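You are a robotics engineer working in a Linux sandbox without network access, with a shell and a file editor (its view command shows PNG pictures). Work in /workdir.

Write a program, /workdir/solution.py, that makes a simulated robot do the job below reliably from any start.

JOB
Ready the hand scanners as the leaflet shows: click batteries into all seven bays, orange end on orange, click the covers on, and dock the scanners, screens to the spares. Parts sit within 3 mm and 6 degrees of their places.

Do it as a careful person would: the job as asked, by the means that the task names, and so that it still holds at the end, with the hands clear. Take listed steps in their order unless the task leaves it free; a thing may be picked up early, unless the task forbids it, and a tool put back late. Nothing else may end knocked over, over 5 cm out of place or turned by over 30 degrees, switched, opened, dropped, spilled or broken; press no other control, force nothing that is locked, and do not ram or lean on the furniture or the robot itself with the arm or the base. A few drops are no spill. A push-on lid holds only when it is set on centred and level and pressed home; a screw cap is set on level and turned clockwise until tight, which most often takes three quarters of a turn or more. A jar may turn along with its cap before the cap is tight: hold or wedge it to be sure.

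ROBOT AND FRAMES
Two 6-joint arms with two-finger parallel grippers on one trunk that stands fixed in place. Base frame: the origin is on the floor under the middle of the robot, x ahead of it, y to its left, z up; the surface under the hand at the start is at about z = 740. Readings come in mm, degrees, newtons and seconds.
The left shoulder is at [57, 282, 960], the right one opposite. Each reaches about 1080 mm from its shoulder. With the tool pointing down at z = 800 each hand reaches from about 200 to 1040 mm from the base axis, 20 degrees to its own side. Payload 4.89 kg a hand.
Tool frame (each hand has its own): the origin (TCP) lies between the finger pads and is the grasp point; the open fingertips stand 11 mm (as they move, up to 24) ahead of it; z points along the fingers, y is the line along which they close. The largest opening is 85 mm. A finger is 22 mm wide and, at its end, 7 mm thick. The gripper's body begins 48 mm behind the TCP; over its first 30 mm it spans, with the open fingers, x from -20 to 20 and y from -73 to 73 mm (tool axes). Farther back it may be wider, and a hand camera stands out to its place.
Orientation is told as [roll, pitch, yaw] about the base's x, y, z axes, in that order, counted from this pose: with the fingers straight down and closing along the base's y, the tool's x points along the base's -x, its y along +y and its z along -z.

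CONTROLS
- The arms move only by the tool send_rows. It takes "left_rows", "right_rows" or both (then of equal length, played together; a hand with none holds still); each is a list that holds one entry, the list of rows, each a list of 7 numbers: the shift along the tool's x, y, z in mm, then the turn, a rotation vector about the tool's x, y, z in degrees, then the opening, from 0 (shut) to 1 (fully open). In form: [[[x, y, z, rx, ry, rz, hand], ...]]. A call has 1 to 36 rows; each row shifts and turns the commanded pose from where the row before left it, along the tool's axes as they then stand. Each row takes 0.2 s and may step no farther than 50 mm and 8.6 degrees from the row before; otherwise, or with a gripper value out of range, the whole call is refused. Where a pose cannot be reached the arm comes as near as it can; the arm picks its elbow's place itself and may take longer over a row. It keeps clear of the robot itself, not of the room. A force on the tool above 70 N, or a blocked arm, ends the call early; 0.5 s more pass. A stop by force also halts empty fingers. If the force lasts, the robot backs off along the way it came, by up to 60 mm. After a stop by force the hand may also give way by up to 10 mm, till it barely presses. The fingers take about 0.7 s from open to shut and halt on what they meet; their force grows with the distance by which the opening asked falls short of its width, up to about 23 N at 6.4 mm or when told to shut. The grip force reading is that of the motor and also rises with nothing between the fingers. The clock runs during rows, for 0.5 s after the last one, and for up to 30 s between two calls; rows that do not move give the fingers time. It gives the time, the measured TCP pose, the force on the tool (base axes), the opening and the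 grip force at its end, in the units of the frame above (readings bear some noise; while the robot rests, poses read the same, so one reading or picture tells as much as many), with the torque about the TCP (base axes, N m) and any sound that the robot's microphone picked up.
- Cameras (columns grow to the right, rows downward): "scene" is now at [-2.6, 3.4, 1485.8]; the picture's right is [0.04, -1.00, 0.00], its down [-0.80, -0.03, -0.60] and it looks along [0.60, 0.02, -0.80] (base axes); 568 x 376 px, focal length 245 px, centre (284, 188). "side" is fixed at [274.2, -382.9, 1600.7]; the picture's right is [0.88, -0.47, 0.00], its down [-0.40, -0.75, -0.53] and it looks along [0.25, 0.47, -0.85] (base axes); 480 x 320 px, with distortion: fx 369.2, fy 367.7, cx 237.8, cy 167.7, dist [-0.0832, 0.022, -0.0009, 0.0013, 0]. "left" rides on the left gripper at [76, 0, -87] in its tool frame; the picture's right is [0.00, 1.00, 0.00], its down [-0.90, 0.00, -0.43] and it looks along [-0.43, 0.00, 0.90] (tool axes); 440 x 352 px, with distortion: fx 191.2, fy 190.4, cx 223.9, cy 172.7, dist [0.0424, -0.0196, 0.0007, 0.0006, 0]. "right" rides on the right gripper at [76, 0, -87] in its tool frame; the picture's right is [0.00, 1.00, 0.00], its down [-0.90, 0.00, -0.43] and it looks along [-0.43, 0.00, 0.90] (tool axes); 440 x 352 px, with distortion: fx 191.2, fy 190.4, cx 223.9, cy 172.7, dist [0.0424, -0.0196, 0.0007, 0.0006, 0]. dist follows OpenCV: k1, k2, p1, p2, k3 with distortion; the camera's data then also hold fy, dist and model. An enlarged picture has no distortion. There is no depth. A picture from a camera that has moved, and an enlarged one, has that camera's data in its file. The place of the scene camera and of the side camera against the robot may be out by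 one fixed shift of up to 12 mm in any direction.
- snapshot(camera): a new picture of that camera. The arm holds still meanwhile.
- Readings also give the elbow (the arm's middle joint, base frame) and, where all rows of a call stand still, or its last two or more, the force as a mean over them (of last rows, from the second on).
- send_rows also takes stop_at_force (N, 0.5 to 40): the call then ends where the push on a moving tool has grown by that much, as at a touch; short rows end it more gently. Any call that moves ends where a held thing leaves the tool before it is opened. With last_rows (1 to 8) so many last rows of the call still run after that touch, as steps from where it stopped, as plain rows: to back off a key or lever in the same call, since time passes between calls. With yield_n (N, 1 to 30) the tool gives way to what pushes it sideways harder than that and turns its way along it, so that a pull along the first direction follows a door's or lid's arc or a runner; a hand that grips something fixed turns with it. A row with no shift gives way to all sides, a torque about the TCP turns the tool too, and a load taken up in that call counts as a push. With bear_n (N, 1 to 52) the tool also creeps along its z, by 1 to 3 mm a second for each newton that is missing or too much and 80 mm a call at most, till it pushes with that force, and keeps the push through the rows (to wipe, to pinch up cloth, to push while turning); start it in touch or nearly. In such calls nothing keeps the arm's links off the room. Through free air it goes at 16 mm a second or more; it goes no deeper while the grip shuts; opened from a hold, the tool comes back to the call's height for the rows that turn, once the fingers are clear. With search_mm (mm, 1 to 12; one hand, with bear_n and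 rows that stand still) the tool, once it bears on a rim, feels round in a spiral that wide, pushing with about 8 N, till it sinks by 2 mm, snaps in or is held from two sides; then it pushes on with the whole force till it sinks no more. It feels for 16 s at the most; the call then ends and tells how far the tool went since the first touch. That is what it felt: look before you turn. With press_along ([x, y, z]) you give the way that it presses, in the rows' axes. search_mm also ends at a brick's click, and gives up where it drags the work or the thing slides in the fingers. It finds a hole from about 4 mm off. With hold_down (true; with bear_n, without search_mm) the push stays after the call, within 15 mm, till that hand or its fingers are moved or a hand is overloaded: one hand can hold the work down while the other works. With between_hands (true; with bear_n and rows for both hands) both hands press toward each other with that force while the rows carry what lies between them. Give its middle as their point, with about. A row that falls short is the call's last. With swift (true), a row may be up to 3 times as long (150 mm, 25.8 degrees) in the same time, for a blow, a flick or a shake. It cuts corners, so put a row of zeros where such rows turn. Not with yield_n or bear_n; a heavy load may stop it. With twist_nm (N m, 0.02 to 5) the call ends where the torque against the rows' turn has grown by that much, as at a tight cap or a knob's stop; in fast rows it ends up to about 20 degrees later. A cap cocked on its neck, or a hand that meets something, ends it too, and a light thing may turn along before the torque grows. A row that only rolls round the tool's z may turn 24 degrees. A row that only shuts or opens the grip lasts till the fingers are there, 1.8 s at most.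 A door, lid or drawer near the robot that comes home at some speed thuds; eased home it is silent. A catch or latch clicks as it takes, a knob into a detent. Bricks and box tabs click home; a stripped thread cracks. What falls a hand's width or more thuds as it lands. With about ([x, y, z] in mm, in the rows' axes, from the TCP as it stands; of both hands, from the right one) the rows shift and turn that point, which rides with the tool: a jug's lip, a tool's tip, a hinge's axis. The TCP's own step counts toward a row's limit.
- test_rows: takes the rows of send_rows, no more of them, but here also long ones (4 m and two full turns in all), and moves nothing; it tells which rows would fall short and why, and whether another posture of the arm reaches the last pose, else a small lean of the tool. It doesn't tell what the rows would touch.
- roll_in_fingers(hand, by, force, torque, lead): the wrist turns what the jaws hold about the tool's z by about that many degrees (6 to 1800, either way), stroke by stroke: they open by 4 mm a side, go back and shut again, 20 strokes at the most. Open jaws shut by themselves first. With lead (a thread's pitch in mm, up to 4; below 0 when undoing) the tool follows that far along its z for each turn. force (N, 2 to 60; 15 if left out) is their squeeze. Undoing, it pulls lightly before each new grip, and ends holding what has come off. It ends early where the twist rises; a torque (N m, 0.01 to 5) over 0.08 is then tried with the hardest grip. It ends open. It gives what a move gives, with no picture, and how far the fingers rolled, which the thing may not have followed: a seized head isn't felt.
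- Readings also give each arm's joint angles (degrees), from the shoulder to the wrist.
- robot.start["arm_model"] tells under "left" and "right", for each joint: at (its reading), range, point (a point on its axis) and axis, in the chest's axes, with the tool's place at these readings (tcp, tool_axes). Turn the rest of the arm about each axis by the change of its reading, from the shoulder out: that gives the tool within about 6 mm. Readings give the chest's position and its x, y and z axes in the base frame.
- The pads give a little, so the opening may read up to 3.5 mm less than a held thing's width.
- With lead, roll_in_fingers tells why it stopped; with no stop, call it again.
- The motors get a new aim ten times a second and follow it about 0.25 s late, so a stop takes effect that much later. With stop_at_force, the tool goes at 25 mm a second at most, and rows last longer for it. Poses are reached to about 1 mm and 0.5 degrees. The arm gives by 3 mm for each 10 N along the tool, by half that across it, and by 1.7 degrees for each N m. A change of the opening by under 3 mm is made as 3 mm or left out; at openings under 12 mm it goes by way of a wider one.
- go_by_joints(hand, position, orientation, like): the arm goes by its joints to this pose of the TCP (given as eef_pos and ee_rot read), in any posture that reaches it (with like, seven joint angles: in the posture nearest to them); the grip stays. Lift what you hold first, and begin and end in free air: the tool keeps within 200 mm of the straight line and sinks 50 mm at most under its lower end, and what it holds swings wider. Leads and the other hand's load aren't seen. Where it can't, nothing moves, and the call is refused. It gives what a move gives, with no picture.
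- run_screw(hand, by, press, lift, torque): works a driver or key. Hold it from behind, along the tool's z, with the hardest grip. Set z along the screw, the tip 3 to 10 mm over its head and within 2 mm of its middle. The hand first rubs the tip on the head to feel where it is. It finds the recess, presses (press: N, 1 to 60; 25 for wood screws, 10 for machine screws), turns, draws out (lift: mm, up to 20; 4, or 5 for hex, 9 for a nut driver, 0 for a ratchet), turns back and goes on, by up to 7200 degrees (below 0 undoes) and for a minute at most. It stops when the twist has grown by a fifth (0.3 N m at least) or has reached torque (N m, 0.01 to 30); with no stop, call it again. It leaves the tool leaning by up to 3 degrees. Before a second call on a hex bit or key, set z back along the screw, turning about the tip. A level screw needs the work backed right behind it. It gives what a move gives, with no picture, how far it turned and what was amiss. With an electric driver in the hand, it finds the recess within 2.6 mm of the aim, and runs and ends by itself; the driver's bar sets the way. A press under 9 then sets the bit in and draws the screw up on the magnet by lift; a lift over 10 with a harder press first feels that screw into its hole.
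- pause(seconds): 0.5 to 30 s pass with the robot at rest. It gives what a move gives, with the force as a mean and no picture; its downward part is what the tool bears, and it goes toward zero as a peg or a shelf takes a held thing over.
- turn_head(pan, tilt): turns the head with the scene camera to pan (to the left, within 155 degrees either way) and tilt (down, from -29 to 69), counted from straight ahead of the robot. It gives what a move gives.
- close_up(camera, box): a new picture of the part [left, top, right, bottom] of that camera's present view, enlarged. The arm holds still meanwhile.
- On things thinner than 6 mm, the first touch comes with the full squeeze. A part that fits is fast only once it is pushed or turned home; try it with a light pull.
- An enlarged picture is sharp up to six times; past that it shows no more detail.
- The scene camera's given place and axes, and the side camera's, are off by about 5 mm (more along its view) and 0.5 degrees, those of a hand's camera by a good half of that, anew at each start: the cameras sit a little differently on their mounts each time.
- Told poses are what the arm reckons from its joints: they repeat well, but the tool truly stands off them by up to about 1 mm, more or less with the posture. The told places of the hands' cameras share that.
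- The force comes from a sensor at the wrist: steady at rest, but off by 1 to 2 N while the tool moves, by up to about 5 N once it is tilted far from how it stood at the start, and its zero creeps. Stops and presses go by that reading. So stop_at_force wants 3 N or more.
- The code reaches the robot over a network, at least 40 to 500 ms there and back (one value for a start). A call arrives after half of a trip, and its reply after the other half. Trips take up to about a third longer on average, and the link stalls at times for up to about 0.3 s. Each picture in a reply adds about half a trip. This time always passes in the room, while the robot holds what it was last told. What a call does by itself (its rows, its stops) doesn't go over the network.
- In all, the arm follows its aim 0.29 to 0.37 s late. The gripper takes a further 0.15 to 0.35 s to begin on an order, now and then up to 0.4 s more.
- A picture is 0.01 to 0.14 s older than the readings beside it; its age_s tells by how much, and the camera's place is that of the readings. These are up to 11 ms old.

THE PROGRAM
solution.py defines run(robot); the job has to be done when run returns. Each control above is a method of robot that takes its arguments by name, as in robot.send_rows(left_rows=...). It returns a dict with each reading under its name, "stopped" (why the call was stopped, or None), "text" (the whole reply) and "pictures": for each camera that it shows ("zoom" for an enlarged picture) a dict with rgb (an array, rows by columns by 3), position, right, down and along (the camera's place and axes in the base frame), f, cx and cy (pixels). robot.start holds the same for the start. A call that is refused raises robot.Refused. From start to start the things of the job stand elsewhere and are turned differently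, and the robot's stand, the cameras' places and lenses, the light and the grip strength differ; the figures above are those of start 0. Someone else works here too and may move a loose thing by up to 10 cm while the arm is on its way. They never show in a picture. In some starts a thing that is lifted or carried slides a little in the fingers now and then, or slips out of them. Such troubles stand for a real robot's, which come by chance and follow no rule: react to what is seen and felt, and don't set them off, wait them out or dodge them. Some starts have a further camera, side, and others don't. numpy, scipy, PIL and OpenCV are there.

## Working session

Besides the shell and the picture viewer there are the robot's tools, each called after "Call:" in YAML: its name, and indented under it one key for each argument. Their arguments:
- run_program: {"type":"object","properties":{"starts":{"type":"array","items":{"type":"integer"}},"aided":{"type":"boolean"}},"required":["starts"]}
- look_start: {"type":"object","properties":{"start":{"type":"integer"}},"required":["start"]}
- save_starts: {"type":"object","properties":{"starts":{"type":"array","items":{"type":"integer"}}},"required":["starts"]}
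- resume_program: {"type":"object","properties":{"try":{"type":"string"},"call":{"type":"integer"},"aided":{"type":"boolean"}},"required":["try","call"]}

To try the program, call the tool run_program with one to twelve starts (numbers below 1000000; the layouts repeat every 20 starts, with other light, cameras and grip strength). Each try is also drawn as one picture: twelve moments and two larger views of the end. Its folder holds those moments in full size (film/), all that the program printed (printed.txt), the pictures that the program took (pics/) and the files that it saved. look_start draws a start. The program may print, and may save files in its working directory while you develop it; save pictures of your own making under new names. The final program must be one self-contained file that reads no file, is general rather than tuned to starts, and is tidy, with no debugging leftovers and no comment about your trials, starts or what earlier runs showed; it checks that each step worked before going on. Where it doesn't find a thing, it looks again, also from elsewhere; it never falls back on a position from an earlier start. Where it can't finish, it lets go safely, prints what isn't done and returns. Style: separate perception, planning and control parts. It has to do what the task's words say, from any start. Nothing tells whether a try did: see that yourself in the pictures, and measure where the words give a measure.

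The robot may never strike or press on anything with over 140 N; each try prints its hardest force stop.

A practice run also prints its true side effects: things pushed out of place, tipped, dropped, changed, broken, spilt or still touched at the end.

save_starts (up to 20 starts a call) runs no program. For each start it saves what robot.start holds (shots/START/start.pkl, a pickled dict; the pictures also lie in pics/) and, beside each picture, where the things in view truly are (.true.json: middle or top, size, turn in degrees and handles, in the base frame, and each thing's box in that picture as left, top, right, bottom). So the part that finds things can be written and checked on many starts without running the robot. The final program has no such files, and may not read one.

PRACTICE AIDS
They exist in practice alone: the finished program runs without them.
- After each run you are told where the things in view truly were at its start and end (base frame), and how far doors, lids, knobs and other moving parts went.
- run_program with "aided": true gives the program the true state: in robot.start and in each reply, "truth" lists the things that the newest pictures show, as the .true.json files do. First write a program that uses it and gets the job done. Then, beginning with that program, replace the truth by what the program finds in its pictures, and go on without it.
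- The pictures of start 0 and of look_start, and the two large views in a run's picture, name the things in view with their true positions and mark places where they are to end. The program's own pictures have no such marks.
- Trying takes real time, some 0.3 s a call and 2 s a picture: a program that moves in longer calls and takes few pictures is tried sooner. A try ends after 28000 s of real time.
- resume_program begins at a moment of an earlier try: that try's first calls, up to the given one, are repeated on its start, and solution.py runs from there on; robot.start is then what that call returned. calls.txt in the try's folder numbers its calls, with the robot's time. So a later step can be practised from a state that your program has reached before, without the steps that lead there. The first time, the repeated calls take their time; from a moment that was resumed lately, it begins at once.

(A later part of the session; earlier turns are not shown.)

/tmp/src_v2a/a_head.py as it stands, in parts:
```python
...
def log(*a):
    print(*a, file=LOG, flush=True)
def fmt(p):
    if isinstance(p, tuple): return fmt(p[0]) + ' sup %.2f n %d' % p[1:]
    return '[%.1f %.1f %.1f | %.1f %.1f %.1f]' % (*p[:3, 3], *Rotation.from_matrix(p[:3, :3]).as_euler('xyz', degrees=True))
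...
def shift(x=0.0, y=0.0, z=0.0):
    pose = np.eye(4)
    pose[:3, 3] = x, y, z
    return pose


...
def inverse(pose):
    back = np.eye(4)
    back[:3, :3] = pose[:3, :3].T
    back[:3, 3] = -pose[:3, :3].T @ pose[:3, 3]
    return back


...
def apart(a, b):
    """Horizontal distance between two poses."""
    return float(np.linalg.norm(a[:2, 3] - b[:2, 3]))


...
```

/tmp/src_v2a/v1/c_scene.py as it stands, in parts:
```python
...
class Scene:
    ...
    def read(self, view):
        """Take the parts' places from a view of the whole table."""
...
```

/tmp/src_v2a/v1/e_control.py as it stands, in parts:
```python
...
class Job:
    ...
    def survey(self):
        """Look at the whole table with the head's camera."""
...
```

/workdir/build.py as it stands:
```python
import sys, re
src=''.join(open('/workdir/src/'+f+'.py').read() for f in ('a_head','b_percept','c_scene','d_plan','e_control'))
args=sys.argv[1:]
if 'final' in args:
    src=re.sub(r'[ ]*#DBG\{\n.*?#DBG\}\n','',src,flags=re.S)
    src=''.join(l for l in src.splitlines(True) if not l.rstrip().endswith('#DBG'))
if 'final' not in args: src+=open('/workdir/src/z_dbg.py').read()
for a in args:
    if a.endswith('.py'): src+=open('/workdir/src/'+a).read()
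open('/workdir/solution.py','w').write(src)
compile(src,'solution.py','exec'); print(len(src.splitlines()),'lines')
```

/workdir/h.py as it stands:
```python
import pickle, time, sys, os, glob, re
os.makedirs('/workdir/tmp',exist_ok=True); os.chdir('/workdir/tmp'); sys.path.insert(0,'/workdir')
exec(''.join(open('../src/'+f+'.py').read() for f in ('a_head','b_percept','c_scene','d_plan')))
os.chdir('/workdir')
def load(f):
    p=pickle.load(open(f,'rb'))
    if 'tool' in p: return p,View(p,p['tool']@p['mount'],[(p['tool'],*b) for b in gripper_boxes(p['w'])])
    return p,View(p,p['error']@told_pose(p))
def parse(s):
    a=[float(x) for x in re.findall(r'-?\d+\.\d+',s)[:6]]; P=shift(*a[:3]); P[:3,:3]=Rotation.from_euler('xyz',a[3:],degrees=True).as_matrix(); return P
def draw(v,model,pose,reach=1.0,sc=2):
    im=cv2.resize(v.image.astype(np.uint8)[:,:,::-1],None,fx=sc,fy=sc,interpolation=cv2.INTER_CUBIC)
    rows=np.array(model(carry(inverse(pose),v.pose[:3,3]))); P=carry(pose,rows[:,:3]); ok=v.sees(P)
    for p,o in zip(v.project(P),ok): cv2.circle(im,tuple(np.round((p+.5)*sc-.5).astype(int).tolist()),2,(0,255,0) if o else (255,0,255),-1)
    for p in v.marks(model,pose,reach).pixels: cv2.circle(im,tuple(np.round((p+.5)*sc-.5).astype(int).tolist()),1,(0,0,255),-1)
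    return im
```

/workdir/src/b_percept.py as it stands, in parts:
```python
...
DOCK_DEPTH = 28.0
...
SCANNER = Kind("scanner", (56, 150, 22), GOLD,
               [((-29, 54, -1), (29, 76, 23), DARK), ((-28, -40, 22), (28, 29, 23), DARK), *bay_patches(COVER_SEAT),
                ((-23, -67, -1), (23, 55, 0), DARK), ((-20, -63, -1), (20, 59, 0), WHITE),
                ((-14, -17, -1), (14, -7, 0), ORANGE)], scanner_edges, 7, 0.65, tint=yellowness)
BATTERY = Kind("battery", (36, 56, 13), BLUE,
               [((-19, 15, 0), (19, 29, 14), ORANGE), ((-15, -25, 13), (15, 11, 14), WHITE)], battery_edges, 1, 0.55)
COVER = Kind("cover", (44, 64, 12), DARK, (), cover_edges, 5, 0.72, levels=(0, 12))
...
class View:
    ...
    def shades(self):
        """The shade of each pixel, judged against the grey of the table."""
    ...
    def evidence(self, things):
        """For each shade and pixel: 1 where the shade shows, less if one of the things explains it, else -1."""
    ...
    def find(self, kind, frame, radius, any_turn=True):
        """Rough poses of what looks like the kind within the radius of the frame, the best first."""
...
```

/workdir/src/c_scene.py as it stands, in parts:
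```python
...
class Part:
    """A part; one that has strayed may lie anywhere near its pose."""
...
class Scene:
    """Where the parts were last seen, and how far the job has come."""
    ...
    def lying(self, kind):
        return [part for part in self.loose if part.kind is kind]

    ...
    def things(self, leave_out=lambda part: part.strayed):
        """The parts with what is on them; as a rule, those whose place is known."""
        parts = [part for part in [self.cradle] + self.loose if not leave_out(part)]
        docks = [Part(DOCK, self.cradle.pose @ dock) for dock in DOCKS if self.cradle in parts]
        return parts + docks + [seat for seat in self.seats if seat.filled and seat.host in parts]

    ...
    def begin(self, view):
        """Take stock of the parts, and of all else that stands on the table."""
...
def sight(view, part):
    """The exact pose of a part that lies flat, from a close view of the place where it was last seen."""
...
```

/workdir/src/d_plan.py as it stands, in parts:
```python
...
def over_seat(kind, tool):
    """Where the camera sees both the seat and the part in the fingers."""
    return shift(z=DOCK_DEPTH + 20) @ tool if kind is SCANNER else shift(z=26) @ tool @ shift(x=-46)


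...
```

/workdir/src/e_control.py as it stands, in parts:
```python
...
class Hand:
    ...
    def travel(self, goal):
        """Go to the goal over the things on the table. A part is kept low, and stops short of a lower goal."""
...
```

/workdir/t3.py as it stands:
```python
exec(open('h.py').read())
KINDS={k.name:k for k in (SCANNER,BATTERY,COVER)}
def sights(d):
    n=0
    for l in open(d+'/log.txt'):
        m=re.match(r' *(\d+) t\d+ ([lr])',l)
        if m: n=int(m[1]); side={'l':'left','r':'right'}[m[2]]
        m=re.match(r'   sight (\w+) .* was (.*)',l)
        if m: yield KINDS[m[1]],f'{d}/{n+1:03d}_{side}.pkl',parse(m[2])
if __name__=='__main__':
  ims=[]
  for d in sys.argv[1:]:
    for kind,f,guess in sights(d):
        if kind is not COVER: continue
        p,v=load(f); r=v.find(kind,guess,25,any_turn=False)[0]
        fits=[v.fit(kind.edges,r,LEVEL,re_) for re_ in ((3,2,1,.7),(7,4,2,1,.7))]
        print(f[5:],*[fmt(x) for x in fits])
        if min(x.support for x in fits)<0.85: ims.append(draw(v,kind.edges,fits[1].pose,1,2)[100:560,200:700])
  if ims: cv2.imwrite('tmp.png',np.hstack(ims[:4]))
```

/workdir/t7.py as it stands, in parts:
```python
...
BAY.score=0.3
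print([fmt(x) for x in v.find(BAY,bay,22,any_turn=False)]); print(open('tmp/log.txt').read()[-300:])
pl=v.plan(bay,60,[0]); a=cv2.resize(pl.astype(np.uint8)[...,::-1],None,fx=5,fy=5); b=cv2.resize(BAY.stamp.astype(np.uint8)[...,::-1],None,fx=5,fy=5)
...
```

```bash
cd /workdir && grep -B62 'does not go home' runs/018_start36/log.txt | grep -v ' like ' | cut -c1-170 | head -48; echo ======; grep -B22 -A14 'missed the' runs/018_start45/log.txt | grep -v ' like '| cut -c1-200
```

```text
123 t286 l 3  [444.7, -369.9, 812.8] [0.4, -0.1, 152.2] F [0.2, 0.3, 0.5] w 44.0 0.1 
124 t289 l 10 {'stop_at_force': 5} [444.7, -370.4, 768.8] [-0.1, 0.0, 152.2] F [0.2, 0.2, 0.4] w 44.0 0.0 
125 t291 l 1  [444.8, -370.4, 769.0] [-0.1, 0.1, 152.2] F [0.0, -0.1, 0.4] w 35.9 42.4 
126 t293 l 4  [445.0, -370.2, 788.6] [-0.1, 0.1, 152.2] F [0.0, 0.5, -1.3] w 35.9 42.7 
PLACE [675.8 -11.4 755.9 | -0.0 -0.0 -92.4]
127 t300 l 30  [721.2, -13.0, 822.7] [0.4, 0.1, -2.5] F [0.0, 0.1, -1.0] w 35.9 42.8 
   held [-0.5 0.1 29.2 | 179.9 -0.2 -90.1] sup 1.00 n 57 moved [-0.6, -0.0, 0.7, -0.2, 0.1, -0.1]
   host 1 [675.6 -10.8 756.0 | -0.0 -0.0 -92.5] sup 1.00 n 95 was [675.8 -11.4 756.0 | 0.0 0.0 -92.4]
129 t303 l 7  [674.8, -10.5, 791.7] [-0.7, -0.1, -2.5] F [0.0, -0.1, -0.4] w 35.9 42.4 
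   lined [-0.05, -0.19, 6.5, -0.02, -0.48, 0.06]
130 t305 l 5 {'stop_at_force': 5} [674.9, -10.6, 786.3] [-0.7, -0.1, -2.5] F [0.1, 0.0, 0.8] w 35.9 43.0 
   touch [0.05, -0.09, 1.1, -0.02, -0.48, 0.06]
131 t308 l 12 {'bear_n': 21} [674.7, -10.7, 785.0] [-0.3, 0.0, -2.5] F [-5.8, 3.4, 20.5] w 35.9 42.8 ['heard: snap']
   pressed [-0.05, -0.33, -0.2, -0.12, -0.08, 0.07]
132 t311 l 1  [674.7, -10.8, 785.1] [-0.2, 0.0, -2.5] F [0.4, 0.2, -0.2] w 44.0 0.0 
133 t313 l 5  [674.9, -10.3, 819.5] [-0.7, 0.0, -2.5] F [0.1, 0.1, -0.7] w 44.0 0.1 
PICK cover [500.1 -153.6 740.0 | -0.0 -0.0 45.7] 27 [('left', '[0.0 0.0 26.0 | -180.0 0.0 90.0]')]
134 t316 l 10  [513.0, -166.4, 829.5] [0.0, 0.0, -44.2] F [0.1, 0.3, 0.1] w 50.0 0.0 
   sight cover [498.9 -152.1 739.8 | 0.0 0.0 46.4] sup 1.00 n 54 was [500.1 -153.6 740.0 | -0.0 -0.0 45.7]
136 t318 l 3  [499.1, -151.6, 809.6] [0.0, 0.0, -43.6] F [0.1, 0.1, 0.0] w 50.0 0.0 
137 t321 l 10 {'stop_at_force': 5} [498.7, -152.6, 765.8] [0.0, 0.0, -43.6] F [0.0, 0.3, 0.0] w 50.0 0.1 
138 t323 l 1  [498.7, -152.6, 765.9] [0.0, 0.0, -43.6] F [-0.1, 0.1, 0.1] w 44.3 42.3 
139 t325 l 4  [498.8, -152.6, 785.7] [0.0, 0.0, -43.6] F [-0.2, 0.0, -0.5] w 44.3 41.8 
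PLACE [508.9 -22.7 761.7 | -0.0 -0.0 -89.2]
140 t328 l 9  [554.3, -21.8, 840.1] [0.2, 0.1, 0.6] F [-0.2, -0.1, 0.1] w 44.3 41.7 
   held [-4.0 -0.1 26.9 | -178.8 -0.2 90.1] sup 0.77 n 23 moved [-4.6, 0.0, 0.9, 0.2, 1.2, 0.1]
   host 1 [508.6 -23.0 758.2 | 0.0 -0.0 -89.0] sup 0.85 n 68 was [508.9 -22.7 758.5 | 0.0 0.0 -89.2]
142 t331 l 7  [504.7, -23.7, 801.1] [0.1, -1.5, 1.0] F [-0.2, -0.1, 0.0] w 44.3 42.2 
143 t333 l 3  [503.7, -23.1, 801.9] [0.1, -1.0, 1.5] F [0.1, 0.1, -0.2] w 44.3 42.1 
144 t334 l 3  [503.6, -23.1, 801.9] [0.1, -1.5, 1.0] F [0.2, 0.0, -0.3] w 44.3 41.9 
145 t336 l 3  [503.6, -23.1, 801.8] [0.1, -1.5, 1.0] F [0.1, -0.1, -0.3] w 44.3 41.2 
146 t337 l 3  [504.6, -23.0, 800.9] [0.2, -1.0, 1.5] F [0.1, -0.3, -0.5] w 44.3 42.0 
147 t339 l 3  [504.6, -23.0, 800.9] [0.2, -1.0, 1.0] F [-0.2, -0.1, -0.3] w 44.3 41.9 
   lined [0.14, -0.48, 12.4, 0.24, -0.05, -0.15]
148 t341 l 7 {'stop_at_force': 5} [505.2, -23.2, 796.3] [0.1, -1.0, 1.0] F [0.0, 0.0, 0.5] w 44.3 41.8 
   touch [-0.11, -1.07, 7.8, 0.24, 0.05, -0.15]
149 t343 l 6  [504.2, -23.2, 821.2] [0.2, -1.0, 1.0] F [-0.1, 0.1, -0.9] w 44.3 41.9 
150 t345 l 5  [549.7, -21.8, 840.4] [0.1, -1.5, 1.4] F [-0.2, 0.2, -0.6] w 44.3 41.8 
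   held [-6.2 -0.0 26.9 | -179.0 -0.3 90.0] sup 0.86 n 25 moved [-2.1, 0.1, 0.0, 0.1, -0.2, -0.1]
   host 1 [509.1 -23.0 758.2 | 0.0 -0.0 -88.9] sup 0.79 n 63 was [508.6 -23.0 758.5 | 0.0 0.0 -89.0]
152 t348 l 7  [502.1, -23.3, 801.5] [0.1, -0.9, 0.9] F [0.0, 0.0, 0.0] w 44.3 41.6 
   lined [-0.11, 0.37, 12.99, 0.14, 0.17, -0.16]
153 t350 l 7 {'stop_at_force': 5} [502.6, -23.7, 796.2] [0.1, -1.2, 1.0] F [0.0, 0.2, 0.7] w 44.3 41.7 
   touch [-0.51, -0.26, 7.73, -0.16, 0.17, -0.06]
154 t352 l 6  [502.5, -23.7, 820.8] [0.1, -1.2, 0.9] F [0.2, -0.2, -0.7] w 44.3 42.3 
155 t354 l 6  [548.4, -22.5, 840.4] [0.5, -0.8, 0.9] F [-0.6, 0.2, -0.8] w 44.3 42.2 
   held [-6.0 -0.1 27.8 | -176.7 -0.4 90.2] sup 0.77 n 27 moved [-0.8, -0.0, 0.7, 0.1, 2.3, 0.2]
   host 1 [509.0 -23.0 758.4 | 0.0 -0.0 -88.9] sup 0.74 n 58 was [509.1 -23.0 758.5 | 0.0 0.0 -88.9]
======
103 t222 l 4  [538.5, -160.2, 788.5] [-0.2, 0.1, -1.7] F [0.0, 0.3, -1.1] w 36.0 28.9 
PLACE [653.4 29.4 755.7 | -0.0 -0.0 -79.8]
104 t225 l 11  [699.1, 38.3, 821.6] [0.1, -0.3, 10.0] F [0.1, 0.1, -0.6] w 36.0 28.7 
   held [-0.3 -0.1 28.6 | -180.0 -0.3 -90.1] sup 1.00 n 57 moved [-0.3, -0.3, 0.0, -0.3, -0.0, -0.1]
   host 1 [654.3 29.5 755.6 | -0.0 -0.0 -80.1] sup 1.00 n 90 was [653.4 29.4 756.0 | 0.0 0.0 -79.8]
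106 t228 l 7  [653.6, 29.2, 791.7] [-0.4, 0.3, 10.1] F [0.0, 0.0, -0.4] w 36.0 29.0 
107 t230 l 3  [654.2, 29.9, 790.7] [-0.4, 0.3, 9.6] F [0.0, 0.1, -0.1] w 36.0 28.6 
   lined [-0.06, 0.11, 6.57, -0.28, -0.05, -0.21]
108 t231 l 5 {'stop_at_force': 5} [653.9, 29.6, 785.6] [-0.4, 0.3, 9.6] F [-0.5, 0.0, 0.8] w 36.0 28.8 
   touch [0.19, -0.24, 1.47, -0.28, -0.05, -0.21]
109 t235 l 12 {'bear_n': 21} [653.6, 29.4, 784.4] [-0.3, 0.1, 9.7] F [-8.8, 3.5, 20.5] w 36.0 28.5 ['heard: snap']
   pressed [0.28, -0.47, 0.27, -0.08, 0.05, -0.11]
110 t236 l 1  [653.5, 29.5, 784.3] [-0.3, 0.1, 9.7] F [-0.2, 0.4, 0.2] w 44.1 0.1 
111 t238 l 5  [654.1, 30.4, 820.0] [-0.3, 0.1, 9.7] F [0.3, 0.4, -0.3] w 44.1 0.0 
PICK battery [458.9 -272.8 740.0 | -0.0 -0.0 -128.5] 40 [('left', '[0.0 0.0 28.5 | 180.0 0.0 -90.0]')]
112 t242 l 14  [473.5, -284.5, 832.2] [0.1, -0.1, -38.4] F [0.3, 0.0, -0.4] w 41.1 0.0 
   sight battery [455.1 -270.0 740.0 | -0.0 0.0 -128.6] sup 1.00 n 58 was [458.9 -272.8 740.0 | -0.0 -0.0 -128.5]
114 t244 l 3  [454.8, -269.8, 813.1] [0.1, -0.2, -38.4] F [0.5, 0.3, -0.1] w 40.8 0.2 
115 t247 l 10 {'stop_at_force': 5} [454.9, -269.7, 768.9] [-0.2, 0.4, -38.9] F [-0.1, 0.6, -0.5] w 40.8 0.0 
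116 t249 l 1  [454.8, -269.7, 768.9] [-0.2, 0.4, -38.9] F [-0.1, 0.6, -0.7] w 0.0 17.5 
TROUBLE the left hand missed the battery
117 t250 l 1  [454.9, -269.7, 768.9] [-0.2, 0.4, -38.9] F [-0.1, 0.6, -0.5] w 8.1 0.0 
118 t252 l 5  [455.0, -269.8, 813.1] [-0.2, 0.4, -38.9] F [0.3, 0.2, 0.0] w 8.1 0.1 
119 t259 l 28  [397.4, 640.1, 1018.7] [0.0, -0.3, 0.0] F [-0.1, 0.0, 0.0] w 8.1 0.1 
```

```bash
cd /workdir && grep -B6 -A34 'TROUBLE' runs/018_start38/log.txt | grep -v ' like ' | cut -c1-150 | grep -v '^ *[0-9]* t[0-9]'; echo ======; grep -B6 -A34 'TROUBLE' runs/018_start48/log.txt | grep -v ' like '| cut -c1-150| grep -v '^ *[0-9]* t[0-9]'; echo =====;  grep -B3 -A34 'TROUBLE' runs/018_start35/log.txt | grep -v ' like '| cut -c1-250 | grep -E 'TROUBLE|recog|SEARCH|left the|thud|PICK'
```

```text
   cover[581.4 -208.6 740.0 | 0.0 0.0 3.7]
   cal view [658.5 60.5 736.1 | 0.1 2.0 -85.1] sup 0.17 n 29
TROUBLE the cradle is not where it was seen
SEARCH cradle [632.  72. 752.]
      bred [629.9 58.3 739.5 | -0.2 0.0 -84.5] 433 0.78
      bred [630.1 58.1 739.2 | 0.1 0.0 -84.4] 435 0.78
      bred [629.6 58.2 739.6 | 0.1 0.1 -84.8] 433 0.78
   recognised cradle [630.1 58.1 739.2 | 0.1 0.0 -84.4] [630.1  58.1 747.2] 0.78 False
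   cal view [627.9 56.2 741.1 | -0.3 0.1 -84.8] sup 0.95 n 168
   cal view [628.7 58.9 741.5 | 0.9 0.1 -84.9] sup 1.00 n 188
--
   pressed [0.16, 0.19, -0.51, -0.16, -0.35, 0.15]
PICK cover [589.5 246.6 740.0 | 0.0 0.0 -89.5] 43 [('right', '[0.0 0.0 26.0 | -180.0 0.0 90.0]')]
TROUBLE the cover is not where it was seen
SEARCH cover [583. 243. 752.]
      bred [589.3 246.1 750.7 | 180.0 -0.1 91.1] 484 0.97
      bred [589.2 246.0 751.1 | 180.0 -0.1 90.1] 483 0.97
      bred [589.2 246.3 751.1 | -179.8 0.0 90.8] 485 0.97
   recognised cover [589.1 246.3 739.1 | 0.2 0.0 90.8] [589.1 246.3 745.1] 0.97 False
PICK cover [589.1 246.3 740.0 | 0.0 0.0 90.8] 44 [('right', '[0.0 0.0 26.0 | 180.0 0.0 -90.0]')]
PLACE [433.2 354.4 762.0 | 0.0 0.0 -108.0]
   held [-0.4 -0.1 26.4 | 180.0 0.1 -89.8] sup 0.95 n 40 moved [-0.4, -0.0, 0.3, 0.1, 0.0, 0.2]
   host 1 [432.7 353.9 758.6 | 0.0 -0.0 -108.0] sup 0.92 n 35 was [433.2 354.4 758.5 | 0.0 0.0 -108.0]
   lined [-0.01, 0.29, 12.89, -0.02, -0.27, -0.16]
======
   pressed [0.07, 0.32, -0.22, 0.18, -0.16, -0.14]
PICK cover [403.6 -19.2 740.0 | -0.0 -0.0 42.8] 35 [('right', '[0.0 0.0 26.0 | 180.0 0.0 -90.0]')]
TROUBLE the cover is not where it was seen
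SEARCH cover [455.  27. 752.]
      bred [460.9 27.6 751.2 | 180.0 0.2 42.8] 506 0.96
      bred [460.9 27.5 751.0 | -179.8 0.4 42.5] 505 0.96
      bred [460.8 27.9 751.3 | 179.9 0.9 42.7] 504 0.96
   recognised cover [460.9 27.6 739.2 | -0.0 0.2 42.8] [460.9  27.6 745.2] 0.96 False
PICK cover [460.9 27.6 740.0 | 0.0 0.0 42.8] 28 [('right', '[0.0 0.0 26.0 | 180.0 0.0 -90.0]')]
PLACE [446.4 123.2 762.0 | 0.0 0.0 -96.9]
   held [-0.5 -0.1 27.1 | 179.5 0.0 -89.8] sup 0.71 n 24 moved [-0.7, -0.0, 1.1, 0.0, 0.5, 0.2]
   host 1 [446.7 123.9 758.1 | 0.0 -0.0 -97.1] sup 1.00 n 44 was [446.4 123.2 758.5 | 0.0 0.0 -96.9]
   lined [-0.09, 0.03, 13.31, -0.24, -0.05, -0.02]
   touch [-0.09, 0.03, 1.01, -0.24, -0.05, -0.02]
   pressed [-0.21, -0.19, -0.49, -0.24, -0.15, -0.02]
=====
 31 t65 r 8  [781.7, -149.2, 820.8] [-0.4, -0.2, -2.0] F [-0.4, -0.9, 0.7] w 0.0 14.5 ['stopped in row 6 (right hand): the held thing left the tool; the commanded pose is now the measured one']
TROUBLE the battery slipped out of the right hand
SEARCH battery [ 762. -235.  752.]
   recognised battery [772.8 -237.7 739.1 | -0.1 -0.1 -75.2] [ 772.8 -237.7  745.6] 0.67 False
PICK battery [772.8 -237.7 740.0 | 0.0 0.0 -75.2] 25 [('right', '[0.0 0.0 28.5 | 180.0 0.0 -90.0]')]
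 53 t105 r 8  [779.3, -154.2, 817.1] [-0.1, 0.1, -1.1] F [0.1, -0.4, 0.1] w 0.0 22.9 ['stopped in row 5 (right hand): the held thing left the tool; the commanded pose is now the measured one']
TROUBLE the battery slipped out of the right hand
SEARCH battery [ 764. -224.  752.]
   recognised battery [775.2 -227.3 739.4 | -0.4 0.0 -59.8] [ 775.3 -227.3  745.9] 0.65 False
PICK battery [775.2 -227.3 740.0 | 0.0 0.0 -59.8] 30 [('right', '[0.0 0.0 28.5 | 180.0 0.0 -90.0]')]
166 t321 l 13  [534.8, -29.5, 808.7] [0.3, 0.1, -116.6] F [-0.3, 0.3, -0.8] w 0.0 16.0 ['stopped in row 6 (left hand): the held thing left the tool; the commanded pose is now the measured one']
TROUBLE the battery slipped out of the left hand
SEARCH battery [538. -82. 752.]
   recognised battery [541.2 -82.9 747.7 | 11.7 -4.4 2.6] [540.7 -84.2 754. ] 0.68 False
PICK battery [541.2 -82.9 747.7 | 11.7 -4.4 2.6] 87 [('left', '[0.0 0.0 25.4 | 180.0 0.0 180.0]')]
310 t644 r 24  [664.3, -49.2, 940.7] [0.9, -18.9, 1.0] F [-1.2, -0.1, 0.5] w 4.5 2.0 ['stopped in row 17 (right hand): the held thing left the tool; the commanded pose is now the measured one']
TROUBLE the scanner slipped out of the right hand
SEARCH scanner [696. 121. 752.]
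   recognised scanner [670.1 137.9 773.6 | -178.0 66.9 175.7] [680.1 136.8 769.3] 0.73 False
PICK scanner [670.1 137.9 773.6 | -178.0 66.9 175.7] 373 [('left', '[-21.3 0.0 17.0 | -90.0 0.0 -90.0]'), ('right', '[0.0 63.0 11.0 | 0.0 70.0 -90.0]')]
```

```bash
cd /workdir && cat show.py t4.py; ls runs/018_start36/ | grep -E '^1[3-9]'; grep -n -A4 'PICK cover \[589.5' runs/018_start38/log.txt | cut -c1-150; grep -A60 'does not go home' runs/018_start36/log.txt | grep -E 'held|host|lined|touch|PICK|PLACE|sight' | cut -c1-150
```

```text
import pickle,sys,cv2,numpy as np
ims=[pickle.load(open(f,'rb'))['rgb'][:,:,::-1] for f in sys.argv[3:]]
cols=int(sys.argv[1]); sc=float(sys.argv[2])
ims=[cv2.resize(i,None,fx=sc,fy=sc,interpolation=cv2.INTER_AREA) for i in ims]
h=max(i.shape[0] for i in ims); w=max(i.shape[1] for i in ims)
rows=-(-len(ims)//cols); out=np.zeros((rows*h,cols*w,3),np.uint8)
for k,i in enumerate(ims): out[k//cols*h:k//cols*h+i.shape[0],k%cols*w:k%cols*w+i.shape[1]]=i
cv2.imwrite('/workdir/tmp.png',out); print(out.shape)
exec(open('t3.py').read().split("if __name__")[0])
import builtins
L=[]
def log(*a): L.append(' '.join(map(str,a)))
def helds(d):
    n=0; kind=None
    for l in open(d+'/log.txt'):
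        m=re.match(r' *(\d+) t\d+ ([lr])',l)
        if m: n=int(m[1])
        m=re.match(r'PICK (\w+)',l)
        if m: kind=KINDS[m[1]]
        if l.startswith('   held'): yield kind,glob.glob(f'{d}/{n+1:03d}_*t.pkl')[0],l.strip()
if __name__=='__main__':
  for d in sys.argv[1:]:
    for kind,f,guess in sights(d):
        if kind is not COVER: continue
        p,v=load(f); L.clear(); sight(v,Part(kind,guess)); 
        if 'sup 1.00' not in L[-1]: print(f[5:],L[-1][:75])
    for kind,f,l in helds(d):
        if kind is not COVER: continue
        p,v=load(f); L.clear(); sight_held(v,kind,p['tool'],p['held']); print(f[5:],L[-1][8:],'| old',l[l.index('sup'):][:9],'hol %.2f'%v.hollowness(p['tool']@p['held']))
135_left.pkl
141_left.pkl
151_left.pkl
156_left.pkl
173_survey.pkl
175_right.pkl
177_right.pkl
179_right.pkl
179_search.pkl
181_right.pkl
187_right.pkl
194_right.pkl
298:PICK cover [589.5 246.6 740.0 | 0.0 0.0 -89.5] 43 [('right', '[0.0 0.0 26.0 | -180.0 0.0 90.0]')]
299-181 t421 r 27  [571.2, 246.3, 829.4] [0.0, 0.0, -179.6] F [-0.2, -0.4, 0.7] w 49.5 0.1 
300-TROUBLE the cover is not where it was seen
301-183 t423 r 1  [571.2, 246.3, 829.5] [0.0, 0.1, -179.6] F [-0.4, -0.8, 0.3] w 57.5 0.0 
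302-184 t425 r 5  [571.3, 246.4, 874.2] [0.0, 0.1, -179.6] F [0.5, -0.4, -0.6] w 57.5 0.2 
PICK cover [611.0 87.4 740.0 | 0.0 0.0 52.1] 28 [('right', '[0.0 0.0 26.0 | 180.0 0.0 -90.0]')]
   sight cover [611.6 87.4 740.3 | -0.0 0.0 52.2] sup 1.00 n 54 was [611.0 87.4 740.0 | 0.0 0.0 52.1]
PLACE [474.4 55.7 762.0 | -0.0 0.0 -94.5]
   held [0.3 -0.0 27.0 | 179.9 -0.0 -90.0] sup 0.91 n 29 moved [0.3, -0.0, 1.0, -0.0, 0.1, -0.0]
   host 1 [473.5 56.0 758.4 | 0.0 0.0 -94.3] sup 1.00 n 48 was [474.4 55.7 758.5 | 0.0 0.0 -94.5]
   lined [-0.03, 0.07, 13.18, -0.19, 0.24, -0.14]
   touch [0.07, 0.03, 1.18, -0.29, 0.24, -0.14]
PICK cover [636.3 187.8 740.0 | -0.0 0.0 -66.4] 36 [('right', '[0.0 0.0 26.0 | 180.0 0.0 -90.0]')]
   sight cover [636.4 187.2 740.2 | -0.0 0.0 -66.6] sup 1.00 n 54 was [636.3 187.8 740.0 | -0.0 0.0 -66.4]
PLACE [471.6 191.6 762.0 | -0.0 0.0 -174.8]
   held [-0.1 0.0 27.1 | 179.7 -0.3 -90.1] sup 0.98 n 41 moved [-0.3, -0.1, 1.1, -0.3, 0.3, -0.1]
   host 1 [470.8 191.7 758.4 | 0.0 0.0 -174.9] sup 0.89 n 34 was [471.6 191.6 758.5 | 0.0 0.0 -174.8]
   lined [0.0, -0.22, 12.86, -0.3, -0.28, -0.12]
   touch [0.09, -0.33, 1.26, -0.3, -0.28, -0.12]
```

```bash
cd /workdir && python3 - <<'EOF'
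exec(open('h.py').read())
ims=[]
for f in ('runs/018_start36/141_left.pkl','runs/018_start36/187_right.pkl'):
    p,v=load(f); ims.append(draw(v,cover_edges,p['tool']@p['held'],2.0,1))
p,v=load('runs/018_start38/182_right.pkl'); ims.append(draw(v,cover_edges,lying(589.5,246.6,740,-89.5),2.0,1))
print([i.shape for i in ims]); cv2.imwrite('tmp.png',cv2.resize(np.hstack(ims),None,fx=0.8,fy=0.8,interpolation=cv2.INTER_AREA))
COVER.score=0.4; v.find(COVER,lying(589.5,246.6,740,-89.5),25,False); print(open('tmp/log.txt').read())
EOF
```

```text
[(351, 440, 3), (351, 440, 3), (351, 440, 3)]
      like cover 0.69 [595.5 246.7 740.0 | 0.0 0.0 -89.5]
```

View /workdir/tmp.png

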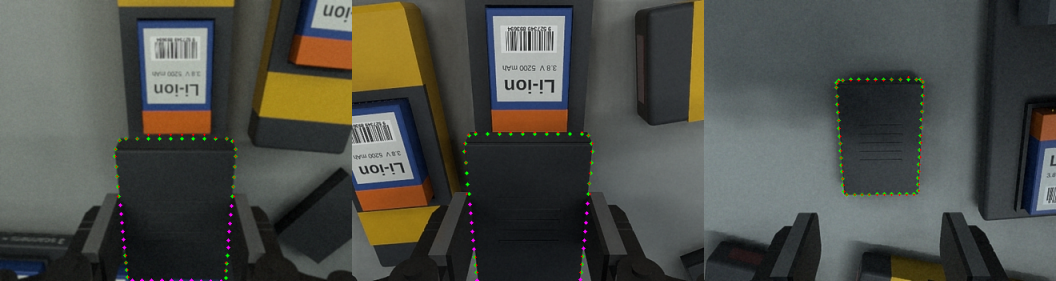

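```bash
cd /workdir && cat > t10.py <<'EOF'
exec(open('h.py').read())
ims=[]
for d in sys.argv[1:]:
    p,v=load(sorted(glob.glob(d+'/*survey.pkl'))[0]); sc=Scene(); sc.begin(v)
    im=v.image[...,::-1].copy(); im[sc.foreign_gaps<0]=im[sc.foreign_gaps<0]*0.5+(0,0,127)
    ims.append(cv2.resize(im.astype(np.uint8),None,fx=0.3,fy=0.3,interpolation=cv2.INTER_AREA))
while len(ims)%3: ims.append(ims[0]*0)
cv2.imwrite('tmp.png',np.vstack([np.hstack(ims[k:k+3]) for k in range(0,len(ims),3)]))
EOF
python3 t10.py runs/018_start3[4-9]; for d in runs/018_*; do grep -A1 '^PLACE.* 76[12]\.' $d/log.txt | grep -E '^ *[0-9]+ t' | awk '{printf "%s ", $7}'; echo; done
```

```text
814.1] 809.9] 813.3] 
813.8] 812.6] 810.0] 
840.1] 829.2] 814.8] 840.1] 
813.8] 810.0] 813.7] 
813.9] 813.0] 813.9] 
813.4] 813.0] 813.4] 
813.5] 812.8] 813.9] 
814.6] 813.4] 814.3] 
812.4] 814.0] 813.6] 
813.7] 813.8] 814.1] 
```

View /workdir/tmp.png

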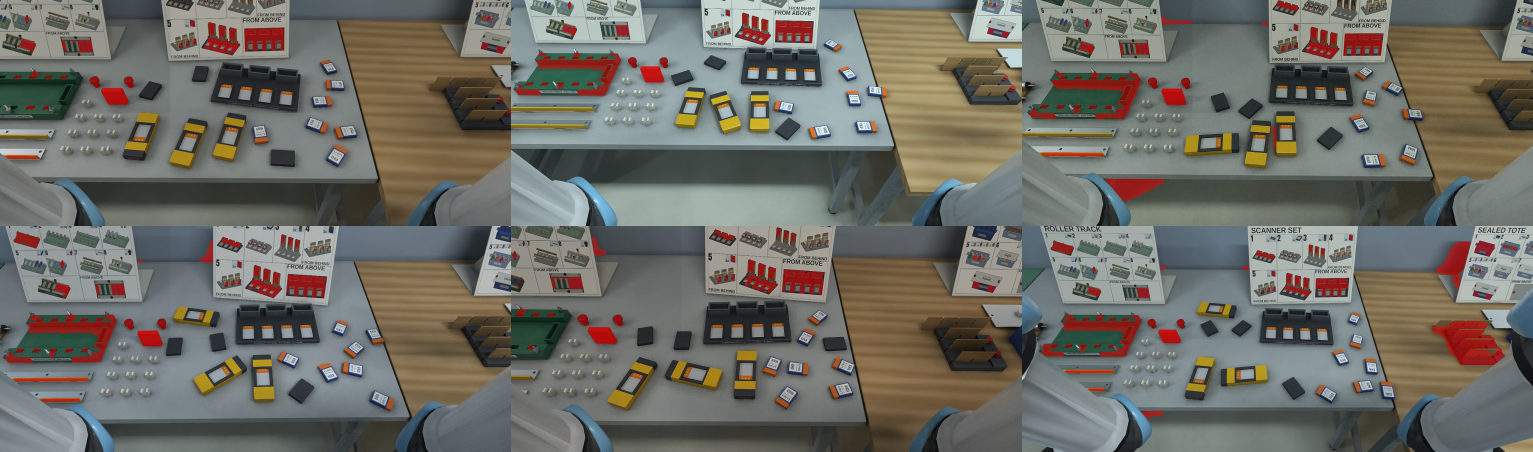

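```bash
cd /workdir && head -36 runs/018_start36/log.txt | cut -c1-140; python3 - <<'EOF'
exec(open('h.py').read())
p,v=load(sorted(glob.glob('runs/018_start36/*survey.pkl'))[0]); sc=Scene(); sc.begin(v)
im=v.image[...,::-1].astype(np.uint8); sh=(np.uint8([(255,255,255),(0,0,0),(255,0,0),(0,100,255),(0,255,255)])[v.shades()])
ev=v.evidence(sc.things()); e=np.uint8(np.dstack([ev[1]>0.9,ev[4]>0.9,ev[3]>0.9])*255)
cv2.imwrite('tmp.png',np.hstack([a[330:600,500:1000] for a in (im,sh,e)]))
EOF
```

```text
  1 t4 l 17  [400.0, 640.8, 1019.4] [0.0, 0.0, 0.0] F [-0.1, -0.2, -0.1] w 85.3 0.0 
  2 t8 r 13  [400.0, -640.3, 1020.2] [0.0, 0.0, -0.1] F [0.7, 0.8, -0.3] w 85.3 0.0 
      like cradle 0.86 [719.0 -109.0 740.0 | 0.0 0.0 -90.0]
      like scanner 0.93 [521.0 -24.0 740.0 | 0.0 0.0 -90.0]
      like scanner 0.92 [483.9 55.7 740.0 | 0.0 0.0 -96.0]
      like scanner 0.9 [479.4 188.2 740.0 | 0.0 0.0 -174.0]
      like battery 0.83 [708.9 -390.2 740.0 | 0.0 0.0 -36.0]
      like battery 0.81 [594.2 -425.5 740.0 | 0.0 0.0 -6.0]
      like battery 0.81 [560.2 -251.0 740.0 | 0.0 0.0 -72.0]
      like battery 0.79 [428.0 -269.7 740.0 | 0.0 0.0 -174.0]
      like battery 0.79 [447.8 -376.3 740.0 | 0.0 0.0 60.0]
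      like battery 0.78 [781.3 -305.7 740.0 | 0.0 0.0 42.0]
      like battery 0.76 [663.1 -306.0 740.0 | 0.0 0.0 72.0]
      like cover 0.89 [503.8 -154.9 740.0 | 0.0 0.0 48.0]
      like cover 0.88 [618.9 88.1 740.0 | 0.0 0.0 54.0]
      like cover 0.87 [645.5 189.6 740.0 | 0.0 0.0 -66.0]
SURVEY [717.2 -111.9 740.1 | 0.0 -0.0 -92.9] 
   scanner[521.7 -23.8 740.0 | 0.0 -0.0 -89.7] 
   scanner[485.2 56.3 740.0 | 0.0 -0.0 -95.1] 
   scanner[479.6 188.5 740.0 | -0.0 0.0 -175.4] 
   battery[709.6 -390.1 740.0 | 0.0 0.0 -38.9] 
   battery[594.2 -425.2 740.0 | -0.0 -0.0 -4.4] 
   battery[560.0 -251.6 740.0 | 0.0 -0.0 -71.0] 
   battery[427.4 -270.0 740.0 | 0.0 0.0 -177.8] 
   battery[448.3 -375.7 740.0 | -0.0 0.0 62.3] 
   battery[780.5 -306.3 740.0 | -0.0 -0.0 42.8] 
   battery[663.3 -305.0 740.0 | -0.0 0.0 70.1] 
   cover[504.6 -155.2 740.0 | -0.0 -0.0 45.7] 
   cover[619.1 87.8 740.0 | -0.0 -0.0 51.5] 
   cover[645.6 189.2 740.0 | 0.0 0.0 -66.6]
 10 t26 l 25  [682.0, -98.2, 830.8] [-0.1, 10.2, 74.8] F [0.0, 0.1, 0.4] w 85.3 0.0 
 12 t30 l 13  [654.6, -110.2, 881.6] [0.4, 0.0, 0.3] F [-0.1, 0.2, -0.3] w 85.3 0.0 
 14 t33 l 6  [703.8, -110.9, 827.5] [-0.3, 20.0, -0.1] F [0.3, 0.9, 0.8] w 85.3 0.0 
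 16 t37 l 14  [682.0, -121.2, 830.4] [-0.1, 10.1, -75.0] F [0.1, 0.4, -0.1] w 85.3 0.1 
      like cradle 0.86 [713.5 -107.7 740.1 | 0.0 -0.0 -92.9]
   cal view [713.2 -107.5 739.0 | -0.6 -0.1 -92.7] sup 0.96 n 170
```

View /workdir/tmp.png

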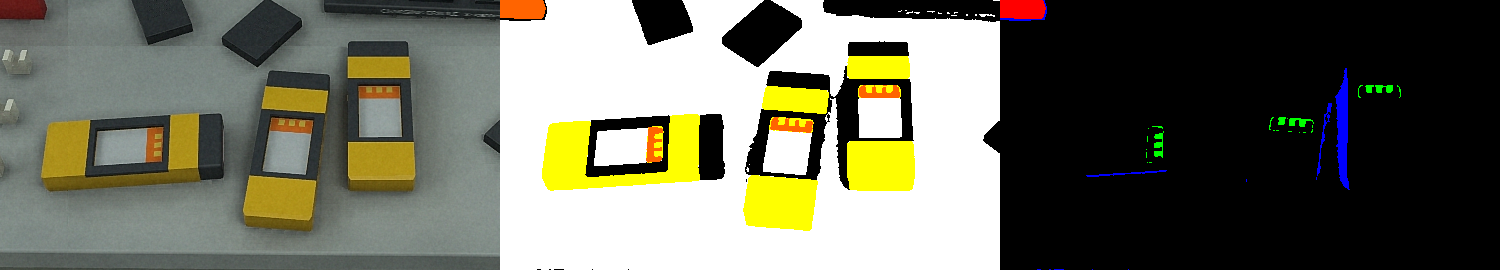

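```bash
cd /workdir && cat > ed.py <<'EOF'
def sub(path, a, b):
    path='/workdir/src/'+path+'.py'; s=open(path).read(); assert s.count(a)==1,(path,a,s.count(a)); open(path,'w').write(s.replace(a,b))
EOF
python3 - <<'EOF'
from ed import sub
sub('c_scene','cv2.MORPH_OPEN, np.ones((9, 9)))','cv2.MORPH_OPEN, np.ones((13, 13)))')
sub('c_scene','key=lambda pose: apart(pose, guess)):','key=lambda pose: apart(pose, guess)) + [guess]:')
sub('d_plan','''    """Where the camera sees both the seat and the part in the fingers."""
    return shift(z=DOCK_DEPTH + 20) @ tool if kind is SCANNER else shift(z=26) @ tool @ shift(x=-46)
''','''    """Where the camera sees both the seat and the part in the fingers: a dark cover's end against yellow."""
    if kind is SCANNER:
        return shift(z=DOCK_DEPTH + 20) @ tool
    return shift(z=26) @ tool @ shift(x=-62 if kind is COVER else -46)
''')
sub('e_control','''        for _ in range(3):
            hand.travel(over_seat(kind, seat.pose @ twin @ inverse(hand.held)))
''','''        for aside in (0, 8, -8):
            hand.travel(over_seat(kind, seat.pose @ twin @ inverse(hand.held)) @ shift(y=aside))
''')
sub('e_control','ZOOMS = {BATTERY: 2.0, COVER: 2.0, SCANNER: 1.5}','ZOOMS = {BATTERY: 2.0, COVER: 1.8, SCANNER: 1.5}')
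sub('a_head',"import pickle, time\n","import pickle, time, warnings\nwarnings.simplefilter('ignore', UserWarning)\n")
EOF
python3 - <<'EOF'
exec(open('h.py').read())
p,v=load('runs/018_start38/182_right.pkl'); print(fmt(sight(v,Part(COVER,lying(589.5,246.6,740,-89.5)))))
for dx,dy in ((12,0),(0,12),(20,0),(0,30),(40,0),(0,60)):
    try: print(dx,dy,fmt(sight(v,Part(COVER,lying(589.5+dx,246.6+dy,740,-89.5)))))
    except Trouble as t: print(dx,dy,t)
EOF
python3 build.py
```

```text
[589.3 246.2 740.2 | 0.0 -0.0 -89.4]
12 0 the cover is not where it was seen
0 12 the cover is not where it was seen
20 0 the cover is not where it was seen
0 30 the cover is not where it was seen
40 0 the cover is not where it was seen
0 60 the cover is not where it was seen
1593 lines
```

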